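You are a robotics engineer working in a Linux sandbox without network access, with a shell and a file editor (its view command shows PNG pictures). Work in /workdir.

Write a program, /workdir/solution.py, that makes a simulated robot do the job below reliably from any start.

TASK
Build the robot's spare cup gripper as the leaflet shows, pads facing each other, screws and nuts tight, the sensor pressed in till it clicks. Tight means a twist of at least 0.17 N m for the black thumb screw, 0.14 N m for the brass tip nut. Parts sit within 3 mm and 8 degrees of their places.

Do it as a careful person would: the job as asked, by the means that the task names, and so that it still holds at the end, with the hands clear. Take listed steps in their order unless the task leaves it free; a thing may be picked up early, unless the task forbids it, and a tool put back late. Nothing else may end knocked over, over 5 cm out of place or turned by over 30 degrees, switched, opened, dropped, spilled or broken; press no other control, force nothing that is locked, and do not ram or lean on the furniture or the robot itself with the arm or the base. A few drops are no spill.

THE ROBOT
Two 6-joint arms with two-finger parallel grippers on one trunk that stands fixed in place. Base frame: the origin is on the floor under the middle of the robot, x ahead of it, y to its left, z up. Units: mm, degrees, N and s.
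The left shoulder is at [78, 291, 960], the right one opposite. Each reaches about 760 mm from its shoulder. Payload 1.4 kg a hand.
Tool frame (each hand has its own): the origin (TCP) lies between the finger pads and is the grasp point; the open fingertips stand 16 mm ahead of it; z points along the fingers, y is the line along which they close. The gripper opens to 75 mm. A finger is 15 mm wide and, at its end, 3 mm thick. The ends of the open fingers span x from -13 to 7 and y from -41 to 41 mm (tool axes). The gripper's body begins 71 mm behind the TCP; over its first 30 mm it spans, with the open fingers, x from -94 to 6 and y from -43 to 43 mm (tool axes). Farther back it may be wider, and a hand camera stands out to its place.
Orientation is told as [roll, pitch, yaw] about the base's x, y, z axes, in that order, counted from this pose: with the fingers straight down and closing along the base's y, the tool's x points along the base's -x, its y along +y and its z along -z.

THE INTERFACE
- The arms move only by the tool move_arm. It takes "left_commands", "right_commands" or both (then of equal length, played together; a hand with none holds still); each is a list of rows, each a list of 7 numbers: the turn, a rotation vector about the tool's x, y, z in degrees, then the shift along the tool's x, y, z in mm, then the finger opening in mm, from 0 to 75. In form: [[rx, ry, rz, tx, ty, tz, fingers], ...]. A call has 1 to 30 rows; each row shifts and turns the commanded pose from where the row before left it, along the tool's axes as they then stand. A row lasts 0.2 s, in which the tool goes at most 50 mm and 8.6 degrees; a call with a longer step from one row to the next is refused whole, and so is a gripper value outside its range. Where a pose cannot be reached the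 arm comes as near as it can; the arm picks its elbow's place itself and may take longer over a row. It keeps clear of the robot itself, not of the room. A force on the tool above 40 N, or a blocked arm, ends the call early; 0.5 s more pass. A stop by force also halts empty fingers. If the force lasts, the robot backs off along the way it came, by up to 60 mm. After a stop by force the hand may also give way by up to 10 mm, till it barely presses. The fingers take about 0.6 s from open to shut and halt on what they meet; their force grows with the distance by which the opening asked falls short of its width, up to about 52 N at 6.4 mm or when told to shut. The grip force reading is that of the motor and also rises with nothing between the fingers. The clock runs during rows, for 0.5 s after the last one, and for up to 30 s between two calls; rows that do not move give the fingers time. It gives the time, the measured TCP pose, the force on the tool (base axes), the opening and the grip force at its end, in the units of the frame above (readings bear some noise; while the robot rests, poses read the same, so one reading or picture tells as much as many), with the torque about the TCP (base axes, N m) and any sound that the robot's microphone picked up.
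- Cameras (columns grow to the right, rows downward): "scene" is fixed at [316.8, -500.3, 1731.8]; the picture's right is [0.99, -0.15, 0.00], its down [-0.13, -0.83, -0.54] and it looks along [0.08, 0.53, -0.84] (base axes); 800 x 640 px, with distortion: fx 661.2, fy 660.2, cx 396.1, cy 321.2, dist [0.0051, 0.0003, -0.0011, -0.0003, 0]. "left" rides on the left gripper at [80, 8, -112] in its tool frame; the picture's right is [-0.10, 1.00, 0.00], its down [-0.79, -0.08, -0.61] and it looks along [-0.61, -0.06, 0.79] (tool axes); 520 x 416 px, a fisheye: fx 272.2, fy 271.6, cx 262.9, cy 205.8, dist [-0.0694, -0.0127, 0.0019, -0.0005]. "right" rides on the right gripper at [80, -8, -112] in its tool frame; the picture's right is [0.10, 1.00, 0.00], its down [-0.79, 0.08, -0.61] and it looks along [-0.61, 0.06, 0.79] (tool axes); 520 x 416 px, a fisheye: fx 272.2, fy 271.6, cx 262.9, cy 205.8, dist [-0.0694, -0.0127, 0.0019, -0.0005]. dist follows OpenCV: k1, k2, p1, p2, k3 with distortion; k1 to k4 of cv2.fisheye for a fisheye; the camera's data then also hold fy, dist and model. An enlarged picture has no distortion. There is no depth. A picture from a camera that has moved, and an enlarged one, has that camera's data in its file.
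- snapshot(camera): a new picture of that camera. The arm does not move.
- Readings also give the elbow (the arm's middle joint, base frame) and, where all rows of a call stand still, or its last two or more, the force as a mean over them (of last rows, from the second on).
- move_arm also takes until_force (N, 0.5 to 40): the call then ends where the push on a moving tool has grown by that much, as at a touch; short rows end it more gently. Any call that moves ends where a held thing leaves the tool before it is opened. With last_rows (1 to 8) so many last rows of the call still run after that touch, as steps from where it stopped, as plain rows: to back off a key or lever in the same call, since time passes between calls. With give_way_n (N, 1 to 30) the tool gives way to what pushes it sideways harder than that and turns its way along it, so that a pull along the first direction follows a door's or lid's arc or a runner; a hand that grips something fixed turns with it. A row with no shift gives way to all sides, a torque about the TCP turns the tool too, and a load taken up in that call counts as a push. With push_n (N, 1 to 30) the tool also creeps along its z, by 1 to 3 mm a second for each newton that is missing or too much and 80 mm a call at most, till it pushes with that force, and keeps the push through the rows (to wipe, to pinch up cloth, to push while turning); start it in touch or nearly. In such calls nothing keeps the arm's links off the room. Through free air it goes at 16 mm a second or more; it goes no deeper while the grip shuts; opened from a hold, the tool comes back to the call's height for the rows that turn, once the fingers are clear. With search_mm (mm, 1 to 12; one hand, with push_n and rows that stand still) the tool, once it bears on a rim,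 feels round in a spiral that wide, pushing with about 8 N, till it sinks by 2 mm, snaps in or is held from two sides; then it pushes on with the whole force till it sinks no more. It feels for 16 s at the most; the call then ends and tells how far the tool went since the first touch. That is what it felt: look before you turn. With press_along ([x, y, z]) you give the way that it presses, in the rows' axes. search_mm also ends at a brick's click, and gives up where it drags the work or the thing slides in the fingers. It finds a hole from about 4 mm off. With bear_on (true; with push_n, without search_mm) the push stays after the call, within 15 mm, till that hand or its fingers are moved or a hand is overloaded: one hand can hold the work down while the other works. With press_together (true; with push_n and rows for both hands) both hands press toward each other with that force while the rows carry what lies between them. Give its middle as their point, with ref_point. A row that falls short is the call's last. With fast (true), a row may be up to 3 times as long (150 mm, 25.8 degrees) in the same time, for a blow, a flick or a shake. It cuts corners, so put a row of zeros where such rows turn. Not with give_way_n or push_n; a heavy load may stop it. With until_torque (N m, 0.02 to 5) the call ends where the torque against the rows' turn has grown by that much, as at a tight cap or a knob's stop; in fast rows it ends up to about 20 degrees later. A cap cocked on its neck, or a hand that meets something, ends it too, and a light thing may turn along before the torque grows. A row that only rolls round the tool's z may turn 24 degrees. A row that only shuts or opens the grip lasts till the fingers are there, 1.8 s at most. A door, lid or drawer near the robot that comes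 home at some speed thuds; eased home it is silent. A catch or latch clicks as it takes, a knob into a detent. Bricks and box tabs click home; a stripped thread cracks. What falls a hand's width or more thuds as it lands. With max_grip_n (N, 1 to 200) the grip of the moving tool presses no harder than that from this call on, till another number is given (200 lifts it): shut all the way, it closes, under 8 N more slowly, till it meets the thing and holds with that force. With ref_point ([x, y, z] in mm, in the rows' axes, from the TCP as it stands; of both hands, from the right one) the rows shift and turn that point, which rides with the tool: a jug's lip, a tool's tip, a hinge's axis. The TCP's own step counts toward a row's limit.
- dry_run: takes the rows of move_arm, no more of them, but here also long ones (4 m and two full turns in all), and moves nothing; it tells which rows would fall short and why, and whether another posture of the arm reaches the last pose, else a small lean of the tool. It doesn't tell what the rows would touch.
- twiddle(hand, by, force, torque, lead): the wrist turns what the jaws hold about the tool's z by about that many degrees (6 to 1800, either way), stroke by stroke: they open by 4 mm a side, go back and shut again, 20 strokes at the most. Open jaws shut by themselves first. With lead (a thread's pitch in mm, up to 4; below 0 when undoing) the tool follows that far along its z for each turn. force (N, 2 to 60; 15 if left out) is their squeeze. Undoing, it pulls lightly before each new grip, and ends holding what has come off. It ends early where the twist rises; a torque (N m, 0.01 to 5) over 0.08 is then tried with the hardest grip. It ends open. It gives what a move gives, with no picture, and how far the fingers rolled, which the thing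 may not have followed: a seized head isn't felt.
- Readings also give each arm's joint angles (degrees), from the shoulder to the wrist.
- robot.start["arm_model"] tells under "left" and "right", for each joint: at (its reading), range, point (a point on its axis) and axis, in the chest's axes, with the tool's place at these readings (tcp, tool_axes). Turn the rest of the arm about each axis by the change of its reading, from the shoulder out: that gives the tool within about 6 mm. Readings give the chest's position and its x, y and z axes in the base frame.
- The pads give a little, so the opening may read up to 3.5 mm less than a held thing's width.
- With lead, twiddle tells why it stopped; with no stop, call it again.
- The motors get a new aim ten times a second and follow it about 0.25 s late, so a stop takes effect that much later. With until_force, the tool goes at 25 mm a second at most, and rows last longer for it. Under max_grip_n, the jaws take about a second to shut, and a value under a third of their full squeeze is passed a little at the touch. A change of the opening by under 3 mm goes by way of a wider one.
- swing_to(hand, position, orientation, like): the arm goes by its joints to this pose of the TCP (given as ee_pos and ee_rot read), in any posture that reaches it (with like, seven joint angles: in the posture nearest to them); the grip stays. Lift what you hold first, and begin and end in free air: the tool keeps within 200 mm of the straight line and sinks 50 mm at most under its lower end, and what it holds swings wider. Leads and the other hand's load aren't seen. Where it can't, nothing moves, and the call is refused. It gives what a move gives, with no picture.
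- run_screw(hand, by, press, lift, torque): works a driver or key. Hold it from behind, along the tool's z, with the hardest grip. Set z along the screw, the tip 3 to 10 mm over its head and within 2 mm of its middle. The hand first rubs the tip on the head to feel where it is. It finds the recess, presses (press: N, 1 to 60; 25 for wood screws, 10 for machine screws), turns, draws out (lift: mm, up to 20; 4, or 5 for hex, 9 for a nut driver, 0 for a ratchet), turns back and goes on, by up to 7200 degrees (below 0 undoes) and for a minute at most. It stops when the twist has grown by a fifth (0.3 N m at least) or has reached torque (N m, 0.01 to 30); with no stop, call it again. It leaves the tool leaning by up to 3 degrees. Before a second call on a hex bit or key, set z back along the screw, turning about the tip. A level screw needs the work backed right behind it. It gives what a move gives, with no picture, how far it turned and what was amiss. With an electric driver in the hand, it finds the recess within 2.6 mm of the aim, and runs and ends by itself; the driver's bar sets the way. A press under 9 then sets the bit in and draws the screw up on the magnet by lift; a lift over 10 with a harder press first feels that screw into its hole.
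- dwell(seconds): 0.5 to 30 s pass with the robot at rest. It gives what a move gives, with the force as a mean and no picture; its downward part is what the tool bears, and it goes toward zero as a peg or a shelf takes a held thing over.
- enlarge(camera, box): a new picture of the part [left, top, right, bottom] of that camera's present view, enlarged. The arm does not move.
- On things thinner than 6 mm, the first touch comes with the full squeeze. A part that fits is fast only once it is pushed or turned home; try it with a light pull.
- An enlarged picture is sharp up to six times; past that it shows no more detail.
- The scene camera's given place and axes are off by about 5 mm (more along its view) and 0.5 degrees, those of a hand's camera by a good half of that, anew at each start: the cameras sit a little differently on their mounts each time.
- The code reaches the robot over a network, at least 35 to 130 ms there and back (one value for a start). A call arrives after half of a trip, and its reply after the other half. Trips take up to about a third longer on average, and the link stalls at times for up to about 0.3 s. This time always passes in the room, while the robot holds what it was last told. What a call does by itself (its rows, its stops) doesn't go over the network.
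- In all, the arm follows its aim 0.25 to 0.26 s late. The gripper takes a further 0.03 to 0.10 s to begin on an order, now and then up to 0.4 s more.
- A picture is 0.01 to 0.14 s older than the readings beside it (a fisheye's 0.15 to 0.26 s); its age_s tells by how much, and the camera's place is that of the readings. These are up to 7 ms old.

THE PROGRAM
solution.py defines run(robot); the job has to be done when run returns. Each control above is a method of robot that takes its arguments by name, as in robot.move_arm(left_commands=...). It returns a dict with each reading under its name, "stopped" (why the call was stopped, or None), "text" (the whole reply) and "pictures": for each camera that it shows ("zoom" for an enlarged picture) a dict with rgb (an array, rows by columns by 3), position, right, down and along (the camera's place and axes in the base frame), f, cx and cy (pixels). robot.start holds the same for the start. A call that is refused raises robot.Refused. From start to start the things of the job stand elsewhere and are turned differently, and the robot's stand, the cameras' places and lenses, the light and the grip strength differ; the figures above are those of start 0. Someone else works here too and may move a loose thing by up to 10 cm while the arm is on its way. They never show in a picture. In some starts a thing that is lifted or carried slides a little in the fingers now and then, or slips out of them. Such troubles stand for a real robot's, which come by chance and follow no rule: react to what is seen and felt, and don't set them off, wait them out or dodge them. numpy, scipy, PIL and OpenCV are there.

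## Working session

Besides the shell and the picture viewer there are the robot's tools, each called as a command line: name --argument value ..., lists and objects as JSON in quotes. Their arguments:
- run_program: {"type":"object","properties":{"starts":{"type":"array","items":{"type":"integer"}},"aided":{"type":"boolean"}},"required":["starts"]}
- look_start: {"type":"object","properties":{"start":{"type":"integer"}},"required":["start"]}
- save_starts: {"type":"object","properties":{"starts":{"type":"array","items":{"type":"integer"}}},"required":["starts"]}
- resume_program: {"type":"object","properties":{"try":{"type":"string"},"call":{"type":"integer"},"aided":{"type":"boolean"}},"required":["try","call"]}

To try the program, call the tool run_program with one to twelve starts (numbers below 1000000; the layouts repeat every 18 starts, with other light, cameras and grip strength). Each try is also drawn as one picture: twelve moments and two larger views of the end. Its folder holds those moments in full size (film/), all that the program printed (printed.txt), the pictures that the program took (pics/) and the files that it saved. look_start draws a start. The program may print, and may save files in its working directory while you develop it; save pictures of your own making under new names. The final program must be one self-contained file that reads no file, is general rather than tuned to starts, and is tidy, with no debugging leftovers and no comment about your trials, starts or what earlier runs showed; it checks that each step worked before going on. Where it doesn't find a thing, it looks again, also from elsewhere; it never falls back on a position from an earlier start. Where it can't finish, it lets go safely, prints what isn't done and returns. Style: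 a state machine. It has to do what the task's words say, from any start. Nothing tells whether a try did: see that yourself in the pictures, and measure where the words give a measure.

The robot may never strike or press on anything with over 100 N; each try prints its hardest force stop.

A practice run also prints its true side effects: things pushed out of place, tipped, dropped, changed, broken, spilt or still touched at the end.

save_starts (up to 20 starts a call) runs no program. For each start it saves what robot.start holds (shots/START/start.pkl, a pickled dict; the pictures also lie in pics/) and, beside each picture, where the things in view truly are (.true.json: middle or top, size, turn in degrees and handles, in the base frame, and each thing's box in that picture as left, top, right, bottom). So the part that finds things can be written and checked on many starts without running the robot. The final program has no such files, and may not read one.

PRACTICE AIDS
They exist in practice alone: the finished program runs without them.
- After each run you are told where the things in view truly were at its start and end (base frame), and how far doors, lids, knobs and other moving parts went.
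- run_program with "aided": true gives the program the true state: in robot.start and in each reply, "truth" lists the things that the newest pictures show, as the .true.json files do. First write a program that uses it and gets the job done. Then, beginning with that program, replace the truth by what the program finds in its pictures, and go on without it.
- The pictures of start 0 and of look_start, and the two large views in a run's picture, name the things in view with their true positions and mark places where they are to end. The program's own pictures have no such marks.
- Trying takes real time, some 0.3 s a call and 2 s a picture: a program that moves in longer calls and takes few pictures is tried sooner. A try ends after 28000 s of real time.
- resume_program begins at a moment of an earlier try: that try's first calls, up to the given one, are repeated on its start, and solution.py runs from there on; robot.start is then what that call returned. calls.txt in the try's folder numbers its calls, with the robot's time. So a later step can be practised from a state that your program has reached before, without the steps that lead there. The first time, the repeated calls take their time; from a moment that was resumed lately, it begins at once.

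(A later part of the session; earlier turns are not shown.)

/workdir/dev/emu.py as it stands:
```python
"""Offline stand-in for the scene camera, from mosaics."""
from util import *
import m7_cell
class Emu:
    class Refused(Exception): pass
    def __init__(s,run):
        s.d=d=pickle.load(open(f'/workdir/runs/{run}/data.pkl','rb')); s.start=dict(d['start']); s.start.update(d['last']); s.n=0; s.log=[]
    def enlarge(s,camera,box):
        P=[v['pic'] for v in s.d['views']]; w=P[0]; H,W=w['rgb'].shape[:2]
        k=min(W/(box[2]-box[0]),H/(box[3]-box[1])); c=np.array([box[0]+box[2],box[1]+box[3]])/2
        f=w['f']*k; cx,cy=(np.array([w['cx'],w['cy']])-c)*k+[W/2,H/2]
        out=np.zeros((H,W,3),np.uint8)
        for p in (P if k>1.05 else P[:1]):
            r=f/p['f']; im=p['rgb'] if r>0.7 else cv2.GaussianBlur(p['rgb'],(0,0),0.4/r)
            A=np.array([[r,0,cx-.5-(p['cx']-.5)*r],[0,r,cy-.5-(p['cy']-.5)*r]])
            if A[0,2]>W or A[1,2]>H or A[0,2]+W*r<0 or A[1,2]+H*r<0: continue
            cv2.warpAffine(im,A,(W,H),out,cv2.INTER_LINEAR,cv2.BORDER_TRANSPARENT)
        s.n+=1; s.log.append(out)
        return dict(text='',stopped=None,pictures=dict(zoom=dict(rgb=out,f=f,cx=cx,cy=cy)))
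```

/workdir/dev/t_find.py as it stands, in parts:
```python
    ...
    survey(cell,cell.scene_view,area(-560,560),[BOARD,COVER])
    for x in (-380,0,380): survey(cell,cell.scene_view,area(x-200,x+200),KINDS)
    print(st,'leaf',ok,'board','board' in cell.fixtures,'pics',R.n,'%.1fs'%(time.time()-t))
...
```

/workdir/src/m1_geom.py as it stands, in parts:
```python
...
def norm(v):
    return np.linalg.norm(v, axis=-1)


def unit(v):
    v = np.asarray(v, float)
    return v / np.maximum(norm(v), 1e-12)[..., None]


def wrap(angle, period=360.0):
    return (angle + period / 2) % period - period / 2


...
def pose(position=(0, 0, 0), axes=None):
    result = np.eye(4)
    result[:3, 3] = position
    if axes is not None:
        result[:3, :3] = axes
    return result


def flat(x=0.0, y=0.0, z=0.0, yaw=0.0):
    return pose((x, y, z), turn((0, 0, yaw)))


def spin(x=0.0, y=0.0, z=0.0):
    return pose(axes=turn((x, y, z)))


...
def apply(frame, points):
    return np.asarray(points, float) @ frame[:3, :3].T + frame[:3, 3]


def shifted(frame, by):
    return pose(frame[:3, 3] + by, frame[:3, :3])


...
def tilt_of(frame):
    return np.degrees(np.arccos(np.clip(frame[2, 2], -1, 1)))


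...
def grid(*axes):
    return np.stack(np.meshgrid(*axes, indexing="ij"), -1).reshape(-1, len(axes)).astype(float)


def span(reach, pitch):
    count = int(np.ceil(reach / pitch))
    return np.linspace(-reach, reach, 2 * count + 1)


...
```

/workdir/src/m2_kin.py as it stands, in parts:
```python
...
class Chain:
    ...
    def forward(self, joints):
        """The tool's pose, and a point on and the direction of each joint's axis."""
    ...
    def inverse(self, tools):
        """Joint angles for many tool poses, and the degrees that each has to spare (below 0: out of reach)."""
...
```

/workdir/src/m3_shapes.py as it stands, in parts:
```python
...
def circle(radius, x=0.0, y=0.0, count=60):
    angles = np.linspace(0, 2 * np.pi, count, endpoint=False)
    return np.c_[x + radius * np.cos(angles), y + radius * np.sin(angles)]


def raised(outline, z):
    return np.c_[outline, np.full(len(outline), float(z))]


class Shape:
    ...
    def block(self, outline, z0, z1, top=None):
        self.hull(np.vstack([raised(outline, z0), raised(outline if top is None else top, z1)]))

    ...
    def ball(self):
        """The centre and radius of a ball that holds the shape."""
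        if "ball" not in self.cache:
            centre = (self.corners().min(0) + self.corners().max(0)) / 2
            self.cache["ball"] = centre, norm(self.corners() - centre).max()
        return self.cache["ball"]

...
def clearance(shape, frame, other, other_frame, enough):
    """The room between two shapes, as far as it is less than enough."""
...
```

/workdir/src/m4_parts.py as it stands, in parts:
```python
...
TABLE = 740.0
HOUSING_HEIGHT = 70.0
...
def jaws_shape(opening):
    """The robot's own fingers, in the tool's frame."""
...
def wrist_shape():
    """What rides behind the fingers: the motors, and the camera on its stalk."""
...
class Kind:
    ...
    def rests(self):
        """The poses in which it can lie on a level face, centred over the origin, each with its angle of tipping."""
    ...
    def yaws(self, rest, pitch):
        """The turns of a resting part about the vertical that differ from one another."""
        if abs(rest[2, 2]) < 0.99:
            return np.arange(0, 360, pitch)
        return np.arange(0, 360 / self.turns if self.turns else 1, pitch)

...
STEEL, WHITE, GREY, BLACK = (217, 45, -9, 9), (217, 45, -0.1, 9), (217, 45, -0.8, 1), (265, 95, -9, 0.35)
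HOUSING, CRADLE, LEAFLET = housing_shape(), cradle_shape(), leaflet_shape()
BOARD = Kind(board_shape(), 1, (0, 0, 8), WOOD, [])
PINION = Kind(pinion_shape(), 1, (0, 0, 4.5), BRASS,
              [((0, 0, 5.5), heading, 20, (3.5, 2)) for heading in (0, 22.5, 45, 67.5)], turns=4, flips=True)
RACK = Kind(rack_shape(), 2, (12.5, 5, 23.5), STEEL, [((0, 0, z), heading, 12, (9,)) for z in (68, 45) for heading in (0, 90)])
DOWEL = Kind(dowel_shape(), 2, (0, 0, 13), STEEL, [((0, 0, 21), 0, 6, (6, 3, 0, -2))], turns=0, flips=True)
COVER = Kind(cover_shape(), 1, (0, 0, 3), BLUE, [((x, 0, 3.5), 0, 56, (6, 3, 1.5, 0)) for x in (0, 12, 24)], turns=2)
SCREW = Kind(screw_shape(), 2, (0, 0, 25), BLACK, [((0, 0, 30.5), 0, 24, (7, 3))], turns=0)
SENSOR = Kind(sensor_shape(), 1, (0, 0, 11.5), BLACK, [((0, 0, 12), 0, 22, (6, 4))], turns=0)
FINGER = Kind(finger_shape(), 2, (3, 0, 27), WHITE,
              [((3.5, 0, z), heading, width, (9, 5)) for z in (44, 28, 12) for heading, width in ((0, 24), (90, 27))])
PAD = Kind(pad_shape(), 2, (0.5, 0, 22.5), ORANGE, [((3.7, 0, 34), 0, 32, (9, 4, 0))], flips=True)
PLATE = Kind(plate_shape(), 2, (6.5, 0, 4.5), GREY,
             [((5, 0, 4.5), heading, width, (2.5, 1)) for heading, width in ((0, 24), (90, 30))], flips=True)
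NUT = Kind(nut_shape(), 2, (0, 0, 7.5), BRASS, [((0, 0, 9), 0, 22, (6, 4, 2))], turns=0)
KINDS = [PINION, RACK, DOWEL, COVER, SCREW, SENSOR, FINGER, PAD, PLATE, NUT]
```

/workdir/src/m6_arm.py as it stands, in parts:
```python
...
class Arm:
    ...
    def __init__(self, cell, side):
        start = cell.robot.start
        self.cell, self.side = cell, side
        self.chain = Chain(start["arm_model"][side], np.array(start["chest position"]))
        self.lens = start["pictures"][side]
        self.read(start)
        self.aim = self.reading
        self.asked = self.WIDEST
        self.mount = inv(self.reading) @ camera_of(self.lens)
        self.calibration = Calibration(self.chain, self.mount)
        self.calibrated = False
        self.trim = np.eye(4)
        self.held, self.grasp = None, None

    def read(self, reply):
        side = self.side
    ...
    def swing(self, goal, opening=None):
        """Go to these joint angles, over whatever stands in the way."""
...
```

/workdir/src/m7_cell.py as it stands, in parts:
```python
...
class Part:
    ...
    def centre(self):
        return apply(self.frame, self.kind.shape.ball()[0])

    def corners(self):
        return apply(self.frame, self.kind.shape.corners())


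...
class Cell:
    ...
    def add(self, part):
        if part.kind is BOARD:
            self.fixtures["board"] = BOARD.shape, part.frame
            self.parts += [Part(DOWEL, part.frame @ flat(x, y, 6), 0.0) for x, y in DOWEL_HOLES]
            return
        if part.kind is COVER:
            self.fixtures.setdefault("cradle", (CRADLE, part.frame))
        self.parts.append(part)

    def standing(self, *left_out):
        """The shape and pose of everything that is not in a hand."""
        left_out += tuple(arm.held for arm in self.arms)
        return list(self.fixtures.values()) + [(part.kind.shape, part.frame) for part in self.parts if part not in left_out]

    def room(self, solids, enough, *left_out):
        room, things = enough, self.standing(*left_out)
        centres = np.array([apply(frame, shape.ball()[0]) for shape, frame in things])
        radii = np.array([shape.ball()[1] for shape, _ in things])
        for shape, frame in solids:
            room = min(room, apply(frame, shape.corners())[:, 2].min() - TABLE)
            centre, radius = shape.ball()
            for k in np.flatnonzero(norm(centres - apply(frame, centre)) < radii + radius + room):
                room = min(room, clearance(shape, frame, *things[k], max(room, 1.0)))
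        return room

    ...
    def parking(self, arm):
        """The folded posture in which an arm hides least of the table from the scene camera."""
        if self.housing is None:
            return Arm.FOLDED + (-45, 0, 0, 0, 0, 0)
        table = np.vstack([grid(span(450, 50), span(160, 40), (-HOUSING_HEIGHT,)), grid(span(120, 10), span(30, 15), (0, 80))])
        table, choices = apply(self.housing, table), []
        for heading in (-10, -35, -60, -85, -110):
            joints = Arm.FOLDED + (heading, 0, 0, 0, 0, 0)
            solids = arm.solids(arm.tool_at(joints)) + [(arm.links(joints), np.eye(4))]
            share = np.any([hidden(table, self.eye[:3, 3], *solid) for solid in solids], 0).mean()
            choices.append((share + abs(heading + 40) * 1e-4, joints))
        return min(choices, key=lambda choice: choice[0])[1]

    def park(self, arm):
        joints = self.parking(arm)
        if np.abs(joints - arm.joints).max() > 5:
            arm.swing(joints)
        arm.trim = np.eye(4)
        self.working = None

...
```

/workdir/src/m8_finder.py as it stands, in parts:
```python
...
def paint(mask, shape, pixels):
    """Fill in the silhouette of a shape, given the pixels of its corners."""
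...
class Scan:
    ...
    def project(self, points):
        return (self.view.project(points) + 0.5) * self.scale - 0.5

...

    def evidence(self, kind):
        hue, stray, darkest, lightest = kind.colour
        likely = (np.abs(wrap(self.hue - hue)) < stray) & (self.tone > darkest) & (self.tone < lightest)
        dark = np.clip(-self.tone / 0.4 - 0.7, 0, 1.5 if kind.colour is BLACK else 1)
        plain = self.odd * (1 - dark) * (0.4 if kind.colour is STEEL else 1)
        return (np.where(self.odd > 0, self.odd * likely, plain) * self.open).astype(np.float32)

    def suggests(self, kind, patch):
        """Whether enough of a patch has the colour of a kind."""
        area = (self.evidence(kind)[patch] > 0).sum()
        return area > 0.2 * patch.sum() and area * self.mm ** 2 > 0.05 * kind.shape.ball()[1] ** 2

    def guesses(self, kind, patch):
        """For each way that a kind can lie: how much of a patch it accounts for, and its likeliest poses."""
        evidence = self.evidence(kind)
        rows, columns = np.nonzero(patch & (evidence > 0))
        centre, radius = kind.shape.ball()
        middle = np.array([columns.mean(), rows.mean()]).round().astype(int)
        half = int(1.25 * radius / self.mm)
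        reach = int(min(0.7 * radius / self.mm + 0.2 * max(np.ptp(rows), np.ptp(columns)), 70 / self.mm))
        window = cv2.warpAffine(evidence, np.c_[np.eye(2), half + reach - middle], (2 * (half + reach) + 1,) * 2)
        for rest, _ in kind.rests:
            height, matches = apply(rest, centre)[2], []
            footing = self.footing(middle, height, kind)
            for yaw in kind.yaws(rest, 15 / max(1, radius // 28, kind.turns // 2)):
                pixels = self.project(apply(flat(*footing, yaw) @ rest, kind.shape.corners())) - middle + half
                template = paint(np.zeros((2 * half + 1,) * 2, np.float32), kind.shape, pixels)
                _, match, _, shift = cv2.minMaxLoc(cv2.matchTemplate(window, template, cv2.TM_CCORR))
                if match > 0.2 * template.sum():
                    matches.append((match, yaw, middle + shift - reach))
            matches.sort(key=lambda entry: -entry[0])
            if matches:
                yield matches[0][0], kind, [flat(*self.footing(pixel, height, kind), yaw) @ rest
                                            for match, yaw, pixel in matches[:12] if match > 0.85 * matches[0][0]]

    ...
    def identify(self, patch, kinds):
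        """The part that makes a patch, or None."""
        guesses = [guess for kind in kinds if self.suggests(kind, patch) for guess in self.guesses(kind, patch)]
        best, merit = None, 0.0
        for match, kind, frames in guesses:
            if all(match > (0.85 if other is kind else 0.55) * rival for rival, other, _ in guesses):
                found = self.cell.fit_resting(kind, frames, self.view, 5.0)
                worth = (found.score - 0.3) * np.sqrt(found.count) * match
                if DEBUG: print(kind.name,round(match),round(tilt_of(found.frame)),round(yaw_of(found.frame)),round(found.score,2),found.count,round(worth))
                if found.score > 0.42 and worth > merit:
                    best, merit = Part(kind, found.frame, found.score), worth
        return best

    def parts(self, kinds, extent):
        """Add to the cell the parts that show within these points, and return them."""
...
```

```bash
cd /workdir && python - <<'E'
s=open('src/m8_finder.py').read()
i=s.index("        middle = np.array([columns.mean()"); j=s.index("            matches.sort")
s=s[:i]+'''        middle = np.array([columns.mean(), rows.mean()])
        coarse = max(1.0, radius / self.mm / 32)
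        half = int(1.25 * radius / self.mm / coarse)
        reach = int(min(0.7 * radius / self.mm + 0.2 * max(np.ptp(rows), np.ptp(columns)), 80 / self.mm) / coarse)
        window = cv2.warpAffine(cv2.GaussianBlur(evidence, (0, 0), 0.4 * coarse),
                                np.c_[np.eye(2) / coarse, half + reach - middle / coarse], (2 * (half + reach) + 1,) * 2)
        for rest, _ in kind.rests:
            height, matches = apply(rest, centre)[2], []
            footing = self.footing(middle, height, kind)
            for yaw in kind.yaws(rest, 15 / max(1, radius // 28, kind.turns // 2)):
                pixels = (self.project(apply(flat(*footing, yaw) @ rest, kind.shape.corners())) - middle) / coarse + half
                template = paint(np.zeros((2 * half + 1,) * 2, np.float32), kind.shape, pixels)
                _, match, _, shift = cv2.minMaxLoc(cv2.matchTemplate(window, template, cv2.TM_CCORR))
                if match > 0.2 * template.sum():
                    matches.append((match * coarse ** 2, yaw, middle + np.subtract(shift, reach) * coarse))
'''+s[j:]
s=s.replace('''    def evidence(self, kind):
        hue, stray, darkest, lightest = kind.colour
        likely = (np.abs(wrap(self.hue - hue)) < stray) & (self.tone > darkest) & (self.tone < lightest)
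        dark = np.clip(-self.tone / 0.4 - 0.7, 0, 1.5 if kind.colour is BLACK else 1)
        plain = self.odd * (1 - dark) * (0.4 if kind.colour is STEEL else 1)
        return (np.where(self.odd > 0, self.odd * likely, plain) * self.open).astype(np.float32)
''','''    def evidence(self, kind, where=...):
        """From 1 where a pixel has the colour of this kind to -1 where it shows bare table."""
        hue, stray, darkest, lightest = kind.colour
        odd, tone = self.odd[where], self.tone[where]
        likely = (np.abs(wrap(self.hue[where] - hue)) < stray) & (tone > darkest) & (tone < lightest)
        dark = np.clip(-tone / 0.4 - 0.7, 0, 1.5 if kind.colour is BLACK else 1)
        plain = odd * (1 - dark) * (0.4 if kind.colour is STEEL else 1)
        return (np.where(odd > 0, odd * likely, plain) * self.open[where]).astype(np.float32)
''')
s=s.replace("(self.evidence(kind)[patch] > 0)","(self.evidence(kind, patch) > 0)")
s=s.replace('''                worth = (found.score - 0.3) *''','''                found.score -= 0.07 * (tilt_of(found.frame) > 20)
                worth = (found.score - 0.3) *''').replace("found.score > 0.42","found.score > 0.4")
open('src/m8_finder.py','w').write(s)
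s=open('src/m7_cell.py').read()
s=s.replace('''        self.parts.append(part)
''','''        self.parts.append(part)
        if self.lacking(part.kind) < 0:
            self.parts.remove(min(self.loose(part.kind), key=lambda other: other.score))

    def loose(self, kind=None):
        held = [arm.held for arm in self.arms]
        return [part for part in self.parts if kind in (None, part.kind) and not part.seat and part not in held]

    def lacking(self, kind):
        return kind.count - sum(part.kind is kind for part in self.parts)
''')
open('src/m7_cell.py','w').write(s)
s=open('src/m4_parts.py').read()
s+='''

class Seat:
    """Where one part goes: its place on the housing, or on the part in another seat.

    entries: the heights over that place at which it has to pass an opening or a pin, the highest first.
    """

    def __init__(self, kind, place, entries, base=None):
        self.kind, self.place, self.entries, self.base = kind, place, entries, base
        self.part, self.fastened = None, kind not in (SCREW, SENSOR, NUT)

    def frame(self, housing):
        return (self.base.part.frame if self.base else housing) @ self.place


def leaflet_steps():
    """The seats, step by step as the leaflet lists them; within a step the order is free."""
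    ends = flat(), flat(yaw=180)
    racks = [Seat(RACK, end @ flat(-58, 0, -10), [10]) for end in ends]
    fingers = [Seat(FINGER, flat(z=18.2), [75, 63], rack) for rack in racks]
    return [[Seat(PINION, flat(z=-9.8), [9])],
            racks,
            [Seat(DOWEL, end @ flat(-86, 17, -10), [10]) for end in ends],
            [Seat(COVER, flat(), [83, 71, 16])],
            [Seat(SCREW, end @ flat(-102, 0, -8), [14]) for end in ends],
            [Seat(SENSOR, flat(z=1), [5])],
            fingers,
            [Seat(PAD, flat(17.3, 0, 11.2), [45], finger) for finger in fingers],
            [Seat(PLATE, flat(z=74.2), [19, 7], rack) for rack in racks],
            [Seat(NUT, flat(z=83.2), [10], rack) for rack in racks]]
'''
open('src/m4_parts.py','w').write(s)
E
cat > src/m9_plan.py <<'E'
from m8_finder import *


# ----------------------------------------------------------------------------
# Planning: which arm holds a part how, and where it sets it down on the way if one hold will not do
# ----------------------------------------------------------------------------

class Hold:
    """A way to hold a kind of part: the tool's pose in the part's frame."""

    def __init__(self, kind, tool, width, cost):
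        self.kind, self.tool, self.width, self.cost = kind, tool, width, cost

    @functools.cached_property
    def fits(self):
        return all(clearance(shape, self.tool, self.kind.shape, np.eye(4), 3) > 0.5
                   for shape in (jaws_shape(self.width + 3), wrist_shape()))


@functools.lru_cache(None)
def holds_of(kind):
    holds = []
    for point, heading, width, depths in kind.grips:
        for side, pitch, depth in itertools.product((0,) if kind.round else (0, 180), range(-170, 181, 10), depths):
            tool = flat(*point, heading + side) @ spin(y=pitch) @ pose(axes=FINGERS_DOWN) @ flat(z=depth - 16)
            cost = 0.25 * (depths[0] - depth) + 0.03 * norm(np.subtract(point, kind.grips[0][0]))
            holds.append(Hold(kind, tool, width, cost))
    return holds


class Move:
    """One arm takes a part from one pose to another, which is a seat or a place on the table."""

    def __init__(self, part, arm, hold, start, end, seat, cost):
        self.part, self.arm, self.hold, self.start, self.end, self.seat, self.cost = part, arm, hold, start, end, seat, cost


class Planner:
    """A graph of places and of holds by an arm; an edge is a tool pose, checked for room only when it is wanted."""

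    RELAY = 2.5
    SIDE_ROOM = 6

    def __init__(self, cell, kind, seats):
        self.cell, self.kind, self.holds = cell, kind, holds_of(kind)
        self.parts, self.seats = cell.loose(kind), seats
        self.edges = []
        self.places = [self.levelled(part.frame) for part in self.parts]
        self.places += [shifted(seat.frame(cell.housing), UP * release_height(kind)) for seat in seats]
        self.ends = len(self.places)
        self.connect(range(len(self.parts)), 0.5, 60)
        self.connect(range(len(self.parts), self.ends), 1.0, seats[0].entries[0] + 25)

    def levelled(self, frame):
        """A round part's pose, turned about its axis so that the jaws close level if it lies."""
        lying = self.kind.round and abs(frame[2, 2]) < 0.9
        return frame @ flat(yaw=np.degrees(np.arctan2(frame[2, 1], frame[2, 0]))) if lying else frame

    def connect(self, numbers, care, rise, extra=0.0):
        """Add the edges of some places at which the part lies alike."""
        hold_tools = np.array([hold.tool for hold in self.holds])
        hold_costs = np.array([hold.cost for hold in self.holds])
        local = self.kind.alike[:, None] @ hold_tools[None]
        for number in numbers:
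            place = self.places[number]
            heights = place[2] @ local
            alike, hold = np.nonzero((heights[..., 2] < -0.25) & (np.abs(heights[..., 1]) < 0.35))
            lowest = [(heights[alike, hold] @ raised(shape.corners(), 1).T).min(1) for shape in (jaws_shape(20), wrist_shape())]
            clear = (lowest[0] > TABLE + 0.5) & (lowest[1] > TABLE + 6)
            alike, hold = alike[clear], hold[clear]
            tools = place @ local[alike, hold]
            for index, arm in enumerate(self.cell.arms):
                cost = care * self.cell.strain(arm, tools, rise) + hold_costs[hold] / 2 + extra + 0.01
                self.edges.append(np.c_[np.full(len(hold), number), 2 * hold + index, alike, cost, 0 * hold][cost < 50])

    def add_relays(self):
        """Add free spots on the table, with every steady way for the part to lie there."""
        radius = norm(apply(self.kind.rests[0][0], self.kind.shape.corners())[:, :2]).max()
        pillar = Shape("pillar")
        pillar.block(circle(radius, count=12), 0, 40)
        spots = apply(self.cell.housing, grid(span(420, 30), np.arange(-150, 160 - radius, 30), (-HOUSING_HEIGHT,)))
        spots = np.vstack([spots] + [np.r_[part.centre()[:2], TABLE] for part in self.parts])
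        rooms = np.array([min(clearance(pillar, pose(spot), *thing, 30) for thing in self.cell.standing(*self.near(spot)))
                          for spot in spots])
        left, right = (norm((spots - arm.chain.base)[:, :2]) for arm in self.cell.arms)
        wishes = [np.maximum(left, right)] + [np.abs(far - wish) + 0.2 * norm(spots - self.cell.housing[:3, 3])
                                              for far in (left, right) for wish in (270, 400, 520)]
        for spot in spots[np.unique([np.argmin(wish - 5 * rooms + 1e4 * (rooms < 10)) for wish in wishes])]:
            for rest, tipping in self.kind.rests:
                if tipping > 12:
                    first = len(self.places)
                    self.places += [flat(*spot, yaw) @ rest for yaw in self.kind.yaws(rest, 20)]
                    self.connect(range(first, len(self.places)), 0.5, 60, self.RELAY / 2 + (rest[2, 2] < 0.9) + 10 / tipping)

    def near(self, spot):
        return [part for part in self.parts if norm((part.centre() - spot)[:2]) < 1]

    def crowding(self, number, hold, frame):
        """What it costs that the hand has little room at a place."""
        if not hold.fits:
            return np.inf
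        tool, room = frame @ hold.tool, 8.0
        left_out = self.near(apply(frame, self.kind.shape.ball()[0]))
        seated = len(self.parts) <= number < self.ends
        wide = hold.width + (self.SIDE_ROOM if seated else 2 * self.SIDE_ROOM)
        for rise, opening in ((0, wide), (0, hold.width), (12, wide), (30, wide), (55, wide)):
            raised_tool = shifted(tool, UP * rise)
            room = min(self.cell.room([(jaws_shape(opening), raised_tool)], room, *left_out, floor=False),
                       self.cell.room([(wrist_shape(), raised_tool)], room + 5, *left_out) - 5)
            if room < 0.8:
                return np.inf
        return 3 / room - 3 / 8

    def best(self):
        """The first move on the cheapest way from a part to a seat, or None."""
        edges = np.vstack(self.edges)
        self.edges = [edges]
        count, (place, node, alike) = len(self.places), edges[:, :3].astype(int).T
        for _ in range(1500):
            reach, carried = np.full(count, np.inf), np.full(2 * len(self.holds), np.inf)
            reach[len(self.parts):self.ends] = 0
            for _ in range(1 if count == self.ends else 3):
                np.minimum.at(carried, node, np.where(place < len(self.parts), np.inf, reach[place] + edges[:, 3]))
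                np.minimum.at(reach, place, carried[node] + edges[:, 3])
            first = at = int(np.argmin(reach[:len(self.parts)]))
            if reach[at] == np.inf:
                break
            way = []
            while reach[at] > 0:
                way.append(np.argmin(np.where(place == at, carried[node] + edges[:, 3], np.inf)))
                onward = (node == node[way[-1]]) & (place >= len(self.parts))
                way.append(np.argmin(np.where(onward, reach[place] + edges[:, 3], np.inf)))
                at = place[way[-1]]
            frames = [self.places[place[k]] @ self.kind.alike[alike[k]] for k in way]
            if edges[way, 4].all():
                seat = self.seats[at - len(self.parts)] if len(way) == 2 else None
                hold, index = divmod(node[way[0]], 2)
                return Move(self.parts[first], self.cell.arms[index], self.holds[hold], *frames[:2], seat, reach[first])
            for k, frame in zip(way, frames):
                if not edges[k, 4]:
                    edges[k, 3:] += self.crowding(place[k], self.holds[node[k] // 2], frame), 1
        return None


def release_height(kind):
    """The cover is held deeper than it is thick, so it slides down its dowels by itself at the last."""
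    return 6.0 if kind is COVER else 0.0


def plan(cell, seats):
    planner = Planner(cell, seats[0].kind, seats)
    move = planner.best()
    if move is None or move.cost > Planner.RELAY + 1.5:
        planner.add_relays()
        move = planner.best() or move
    return move
E
python - <<'E'
s=open('/workdir/src/m7_cell.py').read()
s=s.replace("def room(self, solids, enough, *left_out):","def room(self, solids, enough, *left_out, floor=True):")
s=s.replace("            room = min(room, apply(frame, shape.corners())[:, 2].min() - TABLE)\n","            if floor:\n                room = min(room, apply(frame, shape.corners())[:, 2].min() - TABLE)\n")
s=s.replace('''    def park(self, arm):''','''    def strain(self, arm, tools, rise):
        """How badly an arm works at each of these tool poses, and up to so far above them."""
        raised_tools = tools.copy()
        raised_tools[:, 2, 3] += rise
        (joints, spare), (_, spare_above) = arm.chain.inverse(tools), arm.chain.inverse(raised_tools)
        lean = np.degrees(np.arccos(np.clip(-tools[:, 2, 2], -1, 1)))
        sight = np.degrees(np.arcsin(tools[:, 2, :3] @ unit(arm.mount[:3, 3])))
        cost = ((np.maximum(78 - joints[:, 2], 0) / 18) ** 2 + (lean / 45) ** 2 + (np.maximum(35 - sight, 0) / 20) ** 2
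                + (np.maximum(20 - np.minimum(spare, spare_above + 4), 0) / 8) ** 2 + (joints[:, 5] / 200) ** 2)
        other = self.arms[self.arms[0] is arm]
        apart = norm((tools[:, :3, 3] - other.chain.forward(other.parked)[0][:3, 3])[:, :2])
        return np.where((spare > 7) & (spare_above > 3) & (apart > 190), cost, np.inf)

    def park(self, arm):''')
s=s.replace('''        joints = self.parking(arm)
        if np.abs(joints - arm.joints).max() > 5:
            arm.swing(joints)''','''        if np.abs(arm.parked - arm.joints).max() > 5:
            arm.swing(arm.parked)''')
s=s.replace('''        if self.housing is None:
            return Arm.FOLDED + (-45, 0, 0, 0, 0, 0)
''','')
open('/workdir/src/m7_cell.py','w').write(s)
s=open('/workdir/src/m6_arm.py').read()
s=s.replace("        self.held, self.grasp = None, None\n","        self.held, self.grasp = None, None\n        self.parked = self.FOLDED + (-45, 0, 0, 0, 0, 0)\n")
open('/workdir/src/m6_arm.py','w').write(s)
E
sed -i 's/area(x-200,x+200),KINDS)/area(x-200,x+200),[k for k in KINDS if k is not DOWEL])/' dev/t_find.py
cat > dev/t_plan.py <<'E'
from emu import *
from m9_plan import *
from truths import things
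for st in map(int,sys.argv[1:]):
    R=Emu('011_start%d'%st); cell=Cell(R); t=time.time()
    cell.housing=R.d['housing']; cell.eye=R.d['eye']; cell.fixtures['housing']=HOUSING,cell.housing
    F=pickle.load(open('dev/found_%d.pkl'%st,'rb'))
    for n,s in dict(board=BOARD.shape,leaflet=LEAFLET,cradle=CRADLE).items(): cell.fixtures[n]=s,F['fixtures'][n]
    K={k.name:k for k in KINDS}; cell.parts=[Part(K[n],f,1) for n,f in F['parts']]
    for a in cell.arms: a.parked=cell.parking(a)
    print('==',st,[a.parked[0] for a in cell.arms]); out=[]
    for stp in leaflet_steps():
        for _ in range(7):
            seats=[s for s in stp if not s.part]
            if not seats: break
            t=time.time(); m=plan(cell,seats) if cell.loose(seats[0].kind) else None
            if m is None:
                out.append('NONE '+seats[0].kind.name+str(len(cell.loose(seats[0].kind)))); s=seats[0]; s.part=Part(s.kind,s.frame(cell.housing),1); s.part.seat=s; cell.parts.append(s.part); continue
            q=[m.arm.chain.inverse(f@m.hold.tool)[0][0] for f in (m.start,m.end)]
            ln=[int(np.sign(-(f@m.hold.tool)[2,0])*(180-tilt_of(f@m.hold.tool))) for f in (m.start,m.end)]
            out.append('%s%s %s c%.1f lean%d/%d el%d/%d%s'%('' if m.seat else '*',m.part.kind.name.split()[-1],m.arm.side[0],m.cost,*ln,q[0][2],q[1][2],' %.0fs'%(time.time()-t) if time.time()-t>2 else ''))
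            m.part.frame=m.end
            if m.seat: m.seat.part=m.part; m.part.seat=m.seat; m.part.frame=m.seat.frame(cell.housing)
    print('; '.join(out))
E
(OMP_NUM_THREADS=1 python dev/t_find.py 92 93 94 96 | grep leaf; OMP_NUM_THREADS=1 python dev/t_plan.py 92 93 94 96 >/tmp/a) & (OMP_NUM_THREADS=1 python dev/t_find.py 99 104 105 107 | grep leaf; OMP_NUM_THREADS=1 python dev/t_plan.py 99 104 105 107 >/tmp/b); wait; cat /tmp/a /tmp/b
```

```text
92 leaf True board True pics 38 13.4s
93 leaf True board True pics 31 12.1s
94 leaf True board True pics 35 11.5s
96 leaf True board True pics 33 10.9s
99 leaf True board True pics 38 13.7s
104 leaf True board True pics 38 14.7s
105 leaf True board True pics 37 14.4s
107 leaf True board True pics 30 11.3s
== 92 [np.float64(-60.0), np.float64(-35.0)]
pinion r c3.7 lean10/10 el46/72; rack l c1.5 lean40/40 el71/73; *rack l c4.8 lean29/30 el64/107; rack r c0.8 lean30/30 el77/83; dowel r c0.8 lean0/0 el106/89; dowel r c2.9 lean-29/-30 el87/73; NONE cover1; screw r c1.0 lean30/30 el74/111; NONE thumb screw1; sensor r c1.7 lean10/10 el74/71; finger r c1.2 lean19/19 el78/71; finger r c1.3 lean30/30 el139/84; pad r c1.7 lean-19/-19 el61/87; pad r c6.5 lean-20/-19 el40/83; *plate l c5.2 lean29/30 el76/102; plate r c1.5 lean10/10 el101/71; NONE tip plate1; nut r c1.2 lean-10/-10 el116/79; nut r c1.8 lean20/20 el83/67
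== 93 [np.float64(-35.0), np.float64(-35.0)]
pinion r c7.9 lean30/30 el58/49; rack l c1.9 lean40/40 el75/64; NONE jaw rack1; dowel l c2.0 lean30/30 el117/75; dowel l c4.3 lean50/50 el141/63; NONE cover1; screw r c0.8 lean19/19 el98/74; screw l c2.0 lean50/50 el126/76; sensor l c5.2 lean30/30 el68/62; *finger r c5.2 lean0/0 el92/75; finger l c1.8 lean40/40 el111/81; *finger l c7.3 lean50/50 el73/97; finger l c2.6 lean40/40 el93/67; pad r c3.1 lean30/30 el90/61; pad r c5.4 lean50/50 el103/68; plate r c5.0 lean30/30 el92/67; NONE tip plate0; nut r c3.0 lean29/30 el99/66; *nut r c6.0 lean0/0 el91/122; nut l c3.0 lean40/40 el82/65
== 94 [np.float64(-85.0), np.float64(-35.0)]
pinion l c7.8 lean29/30 el76/106; rack l c4.5 lean19/19 el52/77; *rack l c7.2 lean30/30 el59/95; rack l c0.5 lean-10/-10 el69/80; dowel l c1.0 lean-9/-10 el79/77; dowel l c1.1 lean-9/-10 el76/77; cover l c2.3 lean0/0 el59/84; screw l c0.4 lean-9/-10 el86/90; screw r c8.7 lean40/40 el48/67; *sensor r c9.5 lean-29/18 el73/77; sensor l c2.6 lean38/0 el85/75; finger l c1.2 lean-19/-19 el99/84; finger l c1.8 lean10/10 el121/79; *pad r c5.9 lean-20/-20 el85/60; pad l c0.8 lean-10/-10 el93/84; NONE pad1; plate l c2.4 lean-19/-19 el106/78; *plate r c9.2 lean30/30 el59/55; plate l c1.8 lean-10/-10 el120/77; nut l c1.2 lean-9/-10 el78/78; *nut r c5.3 lean-19/-19 el65/78; nut l c1.6 lean-10/-10 el78/74
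== 96 [np.float64(-85.0), np.float64(-35.0)]
pinion l c2.9 lean9/10 el95/67; rack l c0.5 lean-9/-10 el132/80; rack l c4.9 lean19/19 el89/56; dowel l c1.4 lean-9/-10 el70/80; dowel r c2.3 lean-19/-20 el82/64; cover l c4.2 lean0/0 el99/74; screw l c0.5 lean-10/-10 el98/85; screw l c9.3 lean30/30 el51/74; sensor l c4.1 lean0/0 el59/54; finger r c5.5 lean39/40 el76/73; *finger r c5.5 lean19/19 el71/75; finger l c1.0 lean-19/-19 el100/84; *pad r c6.1 lean19/20 el133/76; pad l c1.2 lean-20/-20 el118/86; pad l c12.2 lean40/40 el57/79; plate l c2.6 lean0/0 el93/72; plate l c8.6 lean19/20 el54/54; *nut r c4.6 lean-9/-10 el71/75; nut l c1.4 lean-10/-10 el80/76; NONE tip nut0
== 99 [np.float64(-35.0), np.float64(-35.0)]
pinion l c3.5 lean19/19 el96/73; rack l c3.5 lean29/30 el64/73; rack l c7.5 lean49/50 el63/115; dowel r c2.5 lean40/40 el122/72; dowel l c4.0 lean-30/-30 el50/72; cover l c9.6 lean40/40 el105/63; screw r c1.9 lean40/40 el145/64; *screw r c8.3 lean50/-19 el75/73; screw l c1.7 lean31/-40 el108/78; sensor l c4.4 lean20/19 el75/70; *finger r c7.4 lean40/40 el77/61; finger l c2.7 lean19/19 el79/71; *finger r c11.0 lean50/50 el43/107; finger r c3.8 lean59/59 el116/66; pad l c3.8 lean-9/-10 el113/59; *pad r c11.9 lean39/-50 el94/77; pad l c6.7 lean40/40 el126/60; plate l c6.0 lean-20/-19 el75/51; NONE tip plate1; nut r c3.6 lean49/50 el135/68; *nut r c6.6 lean40/40 el60/88; nut l c2.4 lean-30/-30 el75/74
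== 104 [np.float64(-85.0), np.float64(-35.0)]
pinion l c0.9 lean0/0 el81/116; rack l c0.1 lean0/0 el107/105; rack l c0.1 lean0/0 el76/113; dowel l c0.5 lean0/0 el106/114; dowel l c0.7 lean0/0 el119/122; cover l c1.0 lean0/0 el126/122; screw l c1.3 lean20/19 el63/120; screw l c3.6 lean39/40 el71/151; sensor l c2.4 lean-10/-10 el64/104; finger l c0.6 lean9/10 el81/116; finger l c0.6 lean-10/-10 el157/120; pad l c1.6 lean20/19 el68/122; pad l c3.2 lean30/30 el57/124; plate l c1.3 lean0/0 el146/110; plate l c1.6 lean0/0 el58/108; nut l c0.7 lean0/0 el77/100; nut l c4.9 lean40/40 el67/148
== 105 [np.float64(-60.0), np.float64(-35.0)]
pinion l c2.9 lean20/20 el53/90; rack l c0.9 lean30/30 el68/102; *rack l c4.7 lean40/40 el68/123; rack l c0.5 lean19/20 el100/71; dowel l c0.9 lean0/0 el75/75; dowel l c1.4 lean-9/-10 el73/68; cover l c1.7 lean20/20 el116/77; screw l c0.3 lean0/0 el123/81; screw l c0.8 lean20/20 el131/67; NONE sensor1; *finger r c6.6 lean-20/-20 el100/62; finger l c2.3 lean40/40 el58/115; *finger r c7.4 lean-20/-19 el54/62; finger l c2.4 lean40/40 el58/102; pad l c2.6 lean40/40 el57/81; NONE pad1; plate l c1.6 lean9/10 el118/68; *plate r c10.0 lean30/30 el54/75; plate l c3.2 lean-20/-20 el97/75; *nut r c5.0 lean-19/-19 el77/64; nut l c1.3 lean-10/-10 el88/76; *nut r c6.7 lean-29/-30 el59/67; nut l c1.6 lean19/20 el122/69
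== 107 [np.float64(-35.0), np.float64(-35.0)]
pinion l c3.5 lean9/10 el85/55; rack l c0.6 lean19/19 el67/75; rack l c1.0 lean30/30 el141/76; dowel l c2.3 lean-20/-20 el61/76; dowel r c2.4 lean40/40 el111/77; cover l c3.7 lean29/30 el112/66; screw l c1.5 lean30/30 el67/99; screw r c1.8 lean40/40 el65/70; *sensor r c6.0 lean10/10 el116/76; sensor l c2.5 lean19/19 el92/75; finger l c1.7 lean30/30 el134/78; NONE finger1; *pad r c5.6 lean30/30 el76/83; pad l c1.4 lean-20/-20 el89/69; *pad r c6.2 lean20/20 el80/69; pad l c2.2 lean-19/-19 el87/64; plate l c2.4 lean20/19 el79/73; plate l c3.9 lean-19/-19 el103/59; nut r c3.4 lean49/50 el81/74; *nut r c7.6 lean40/40 el44/101; nut l c1.5 lean19/19 el109/71
```

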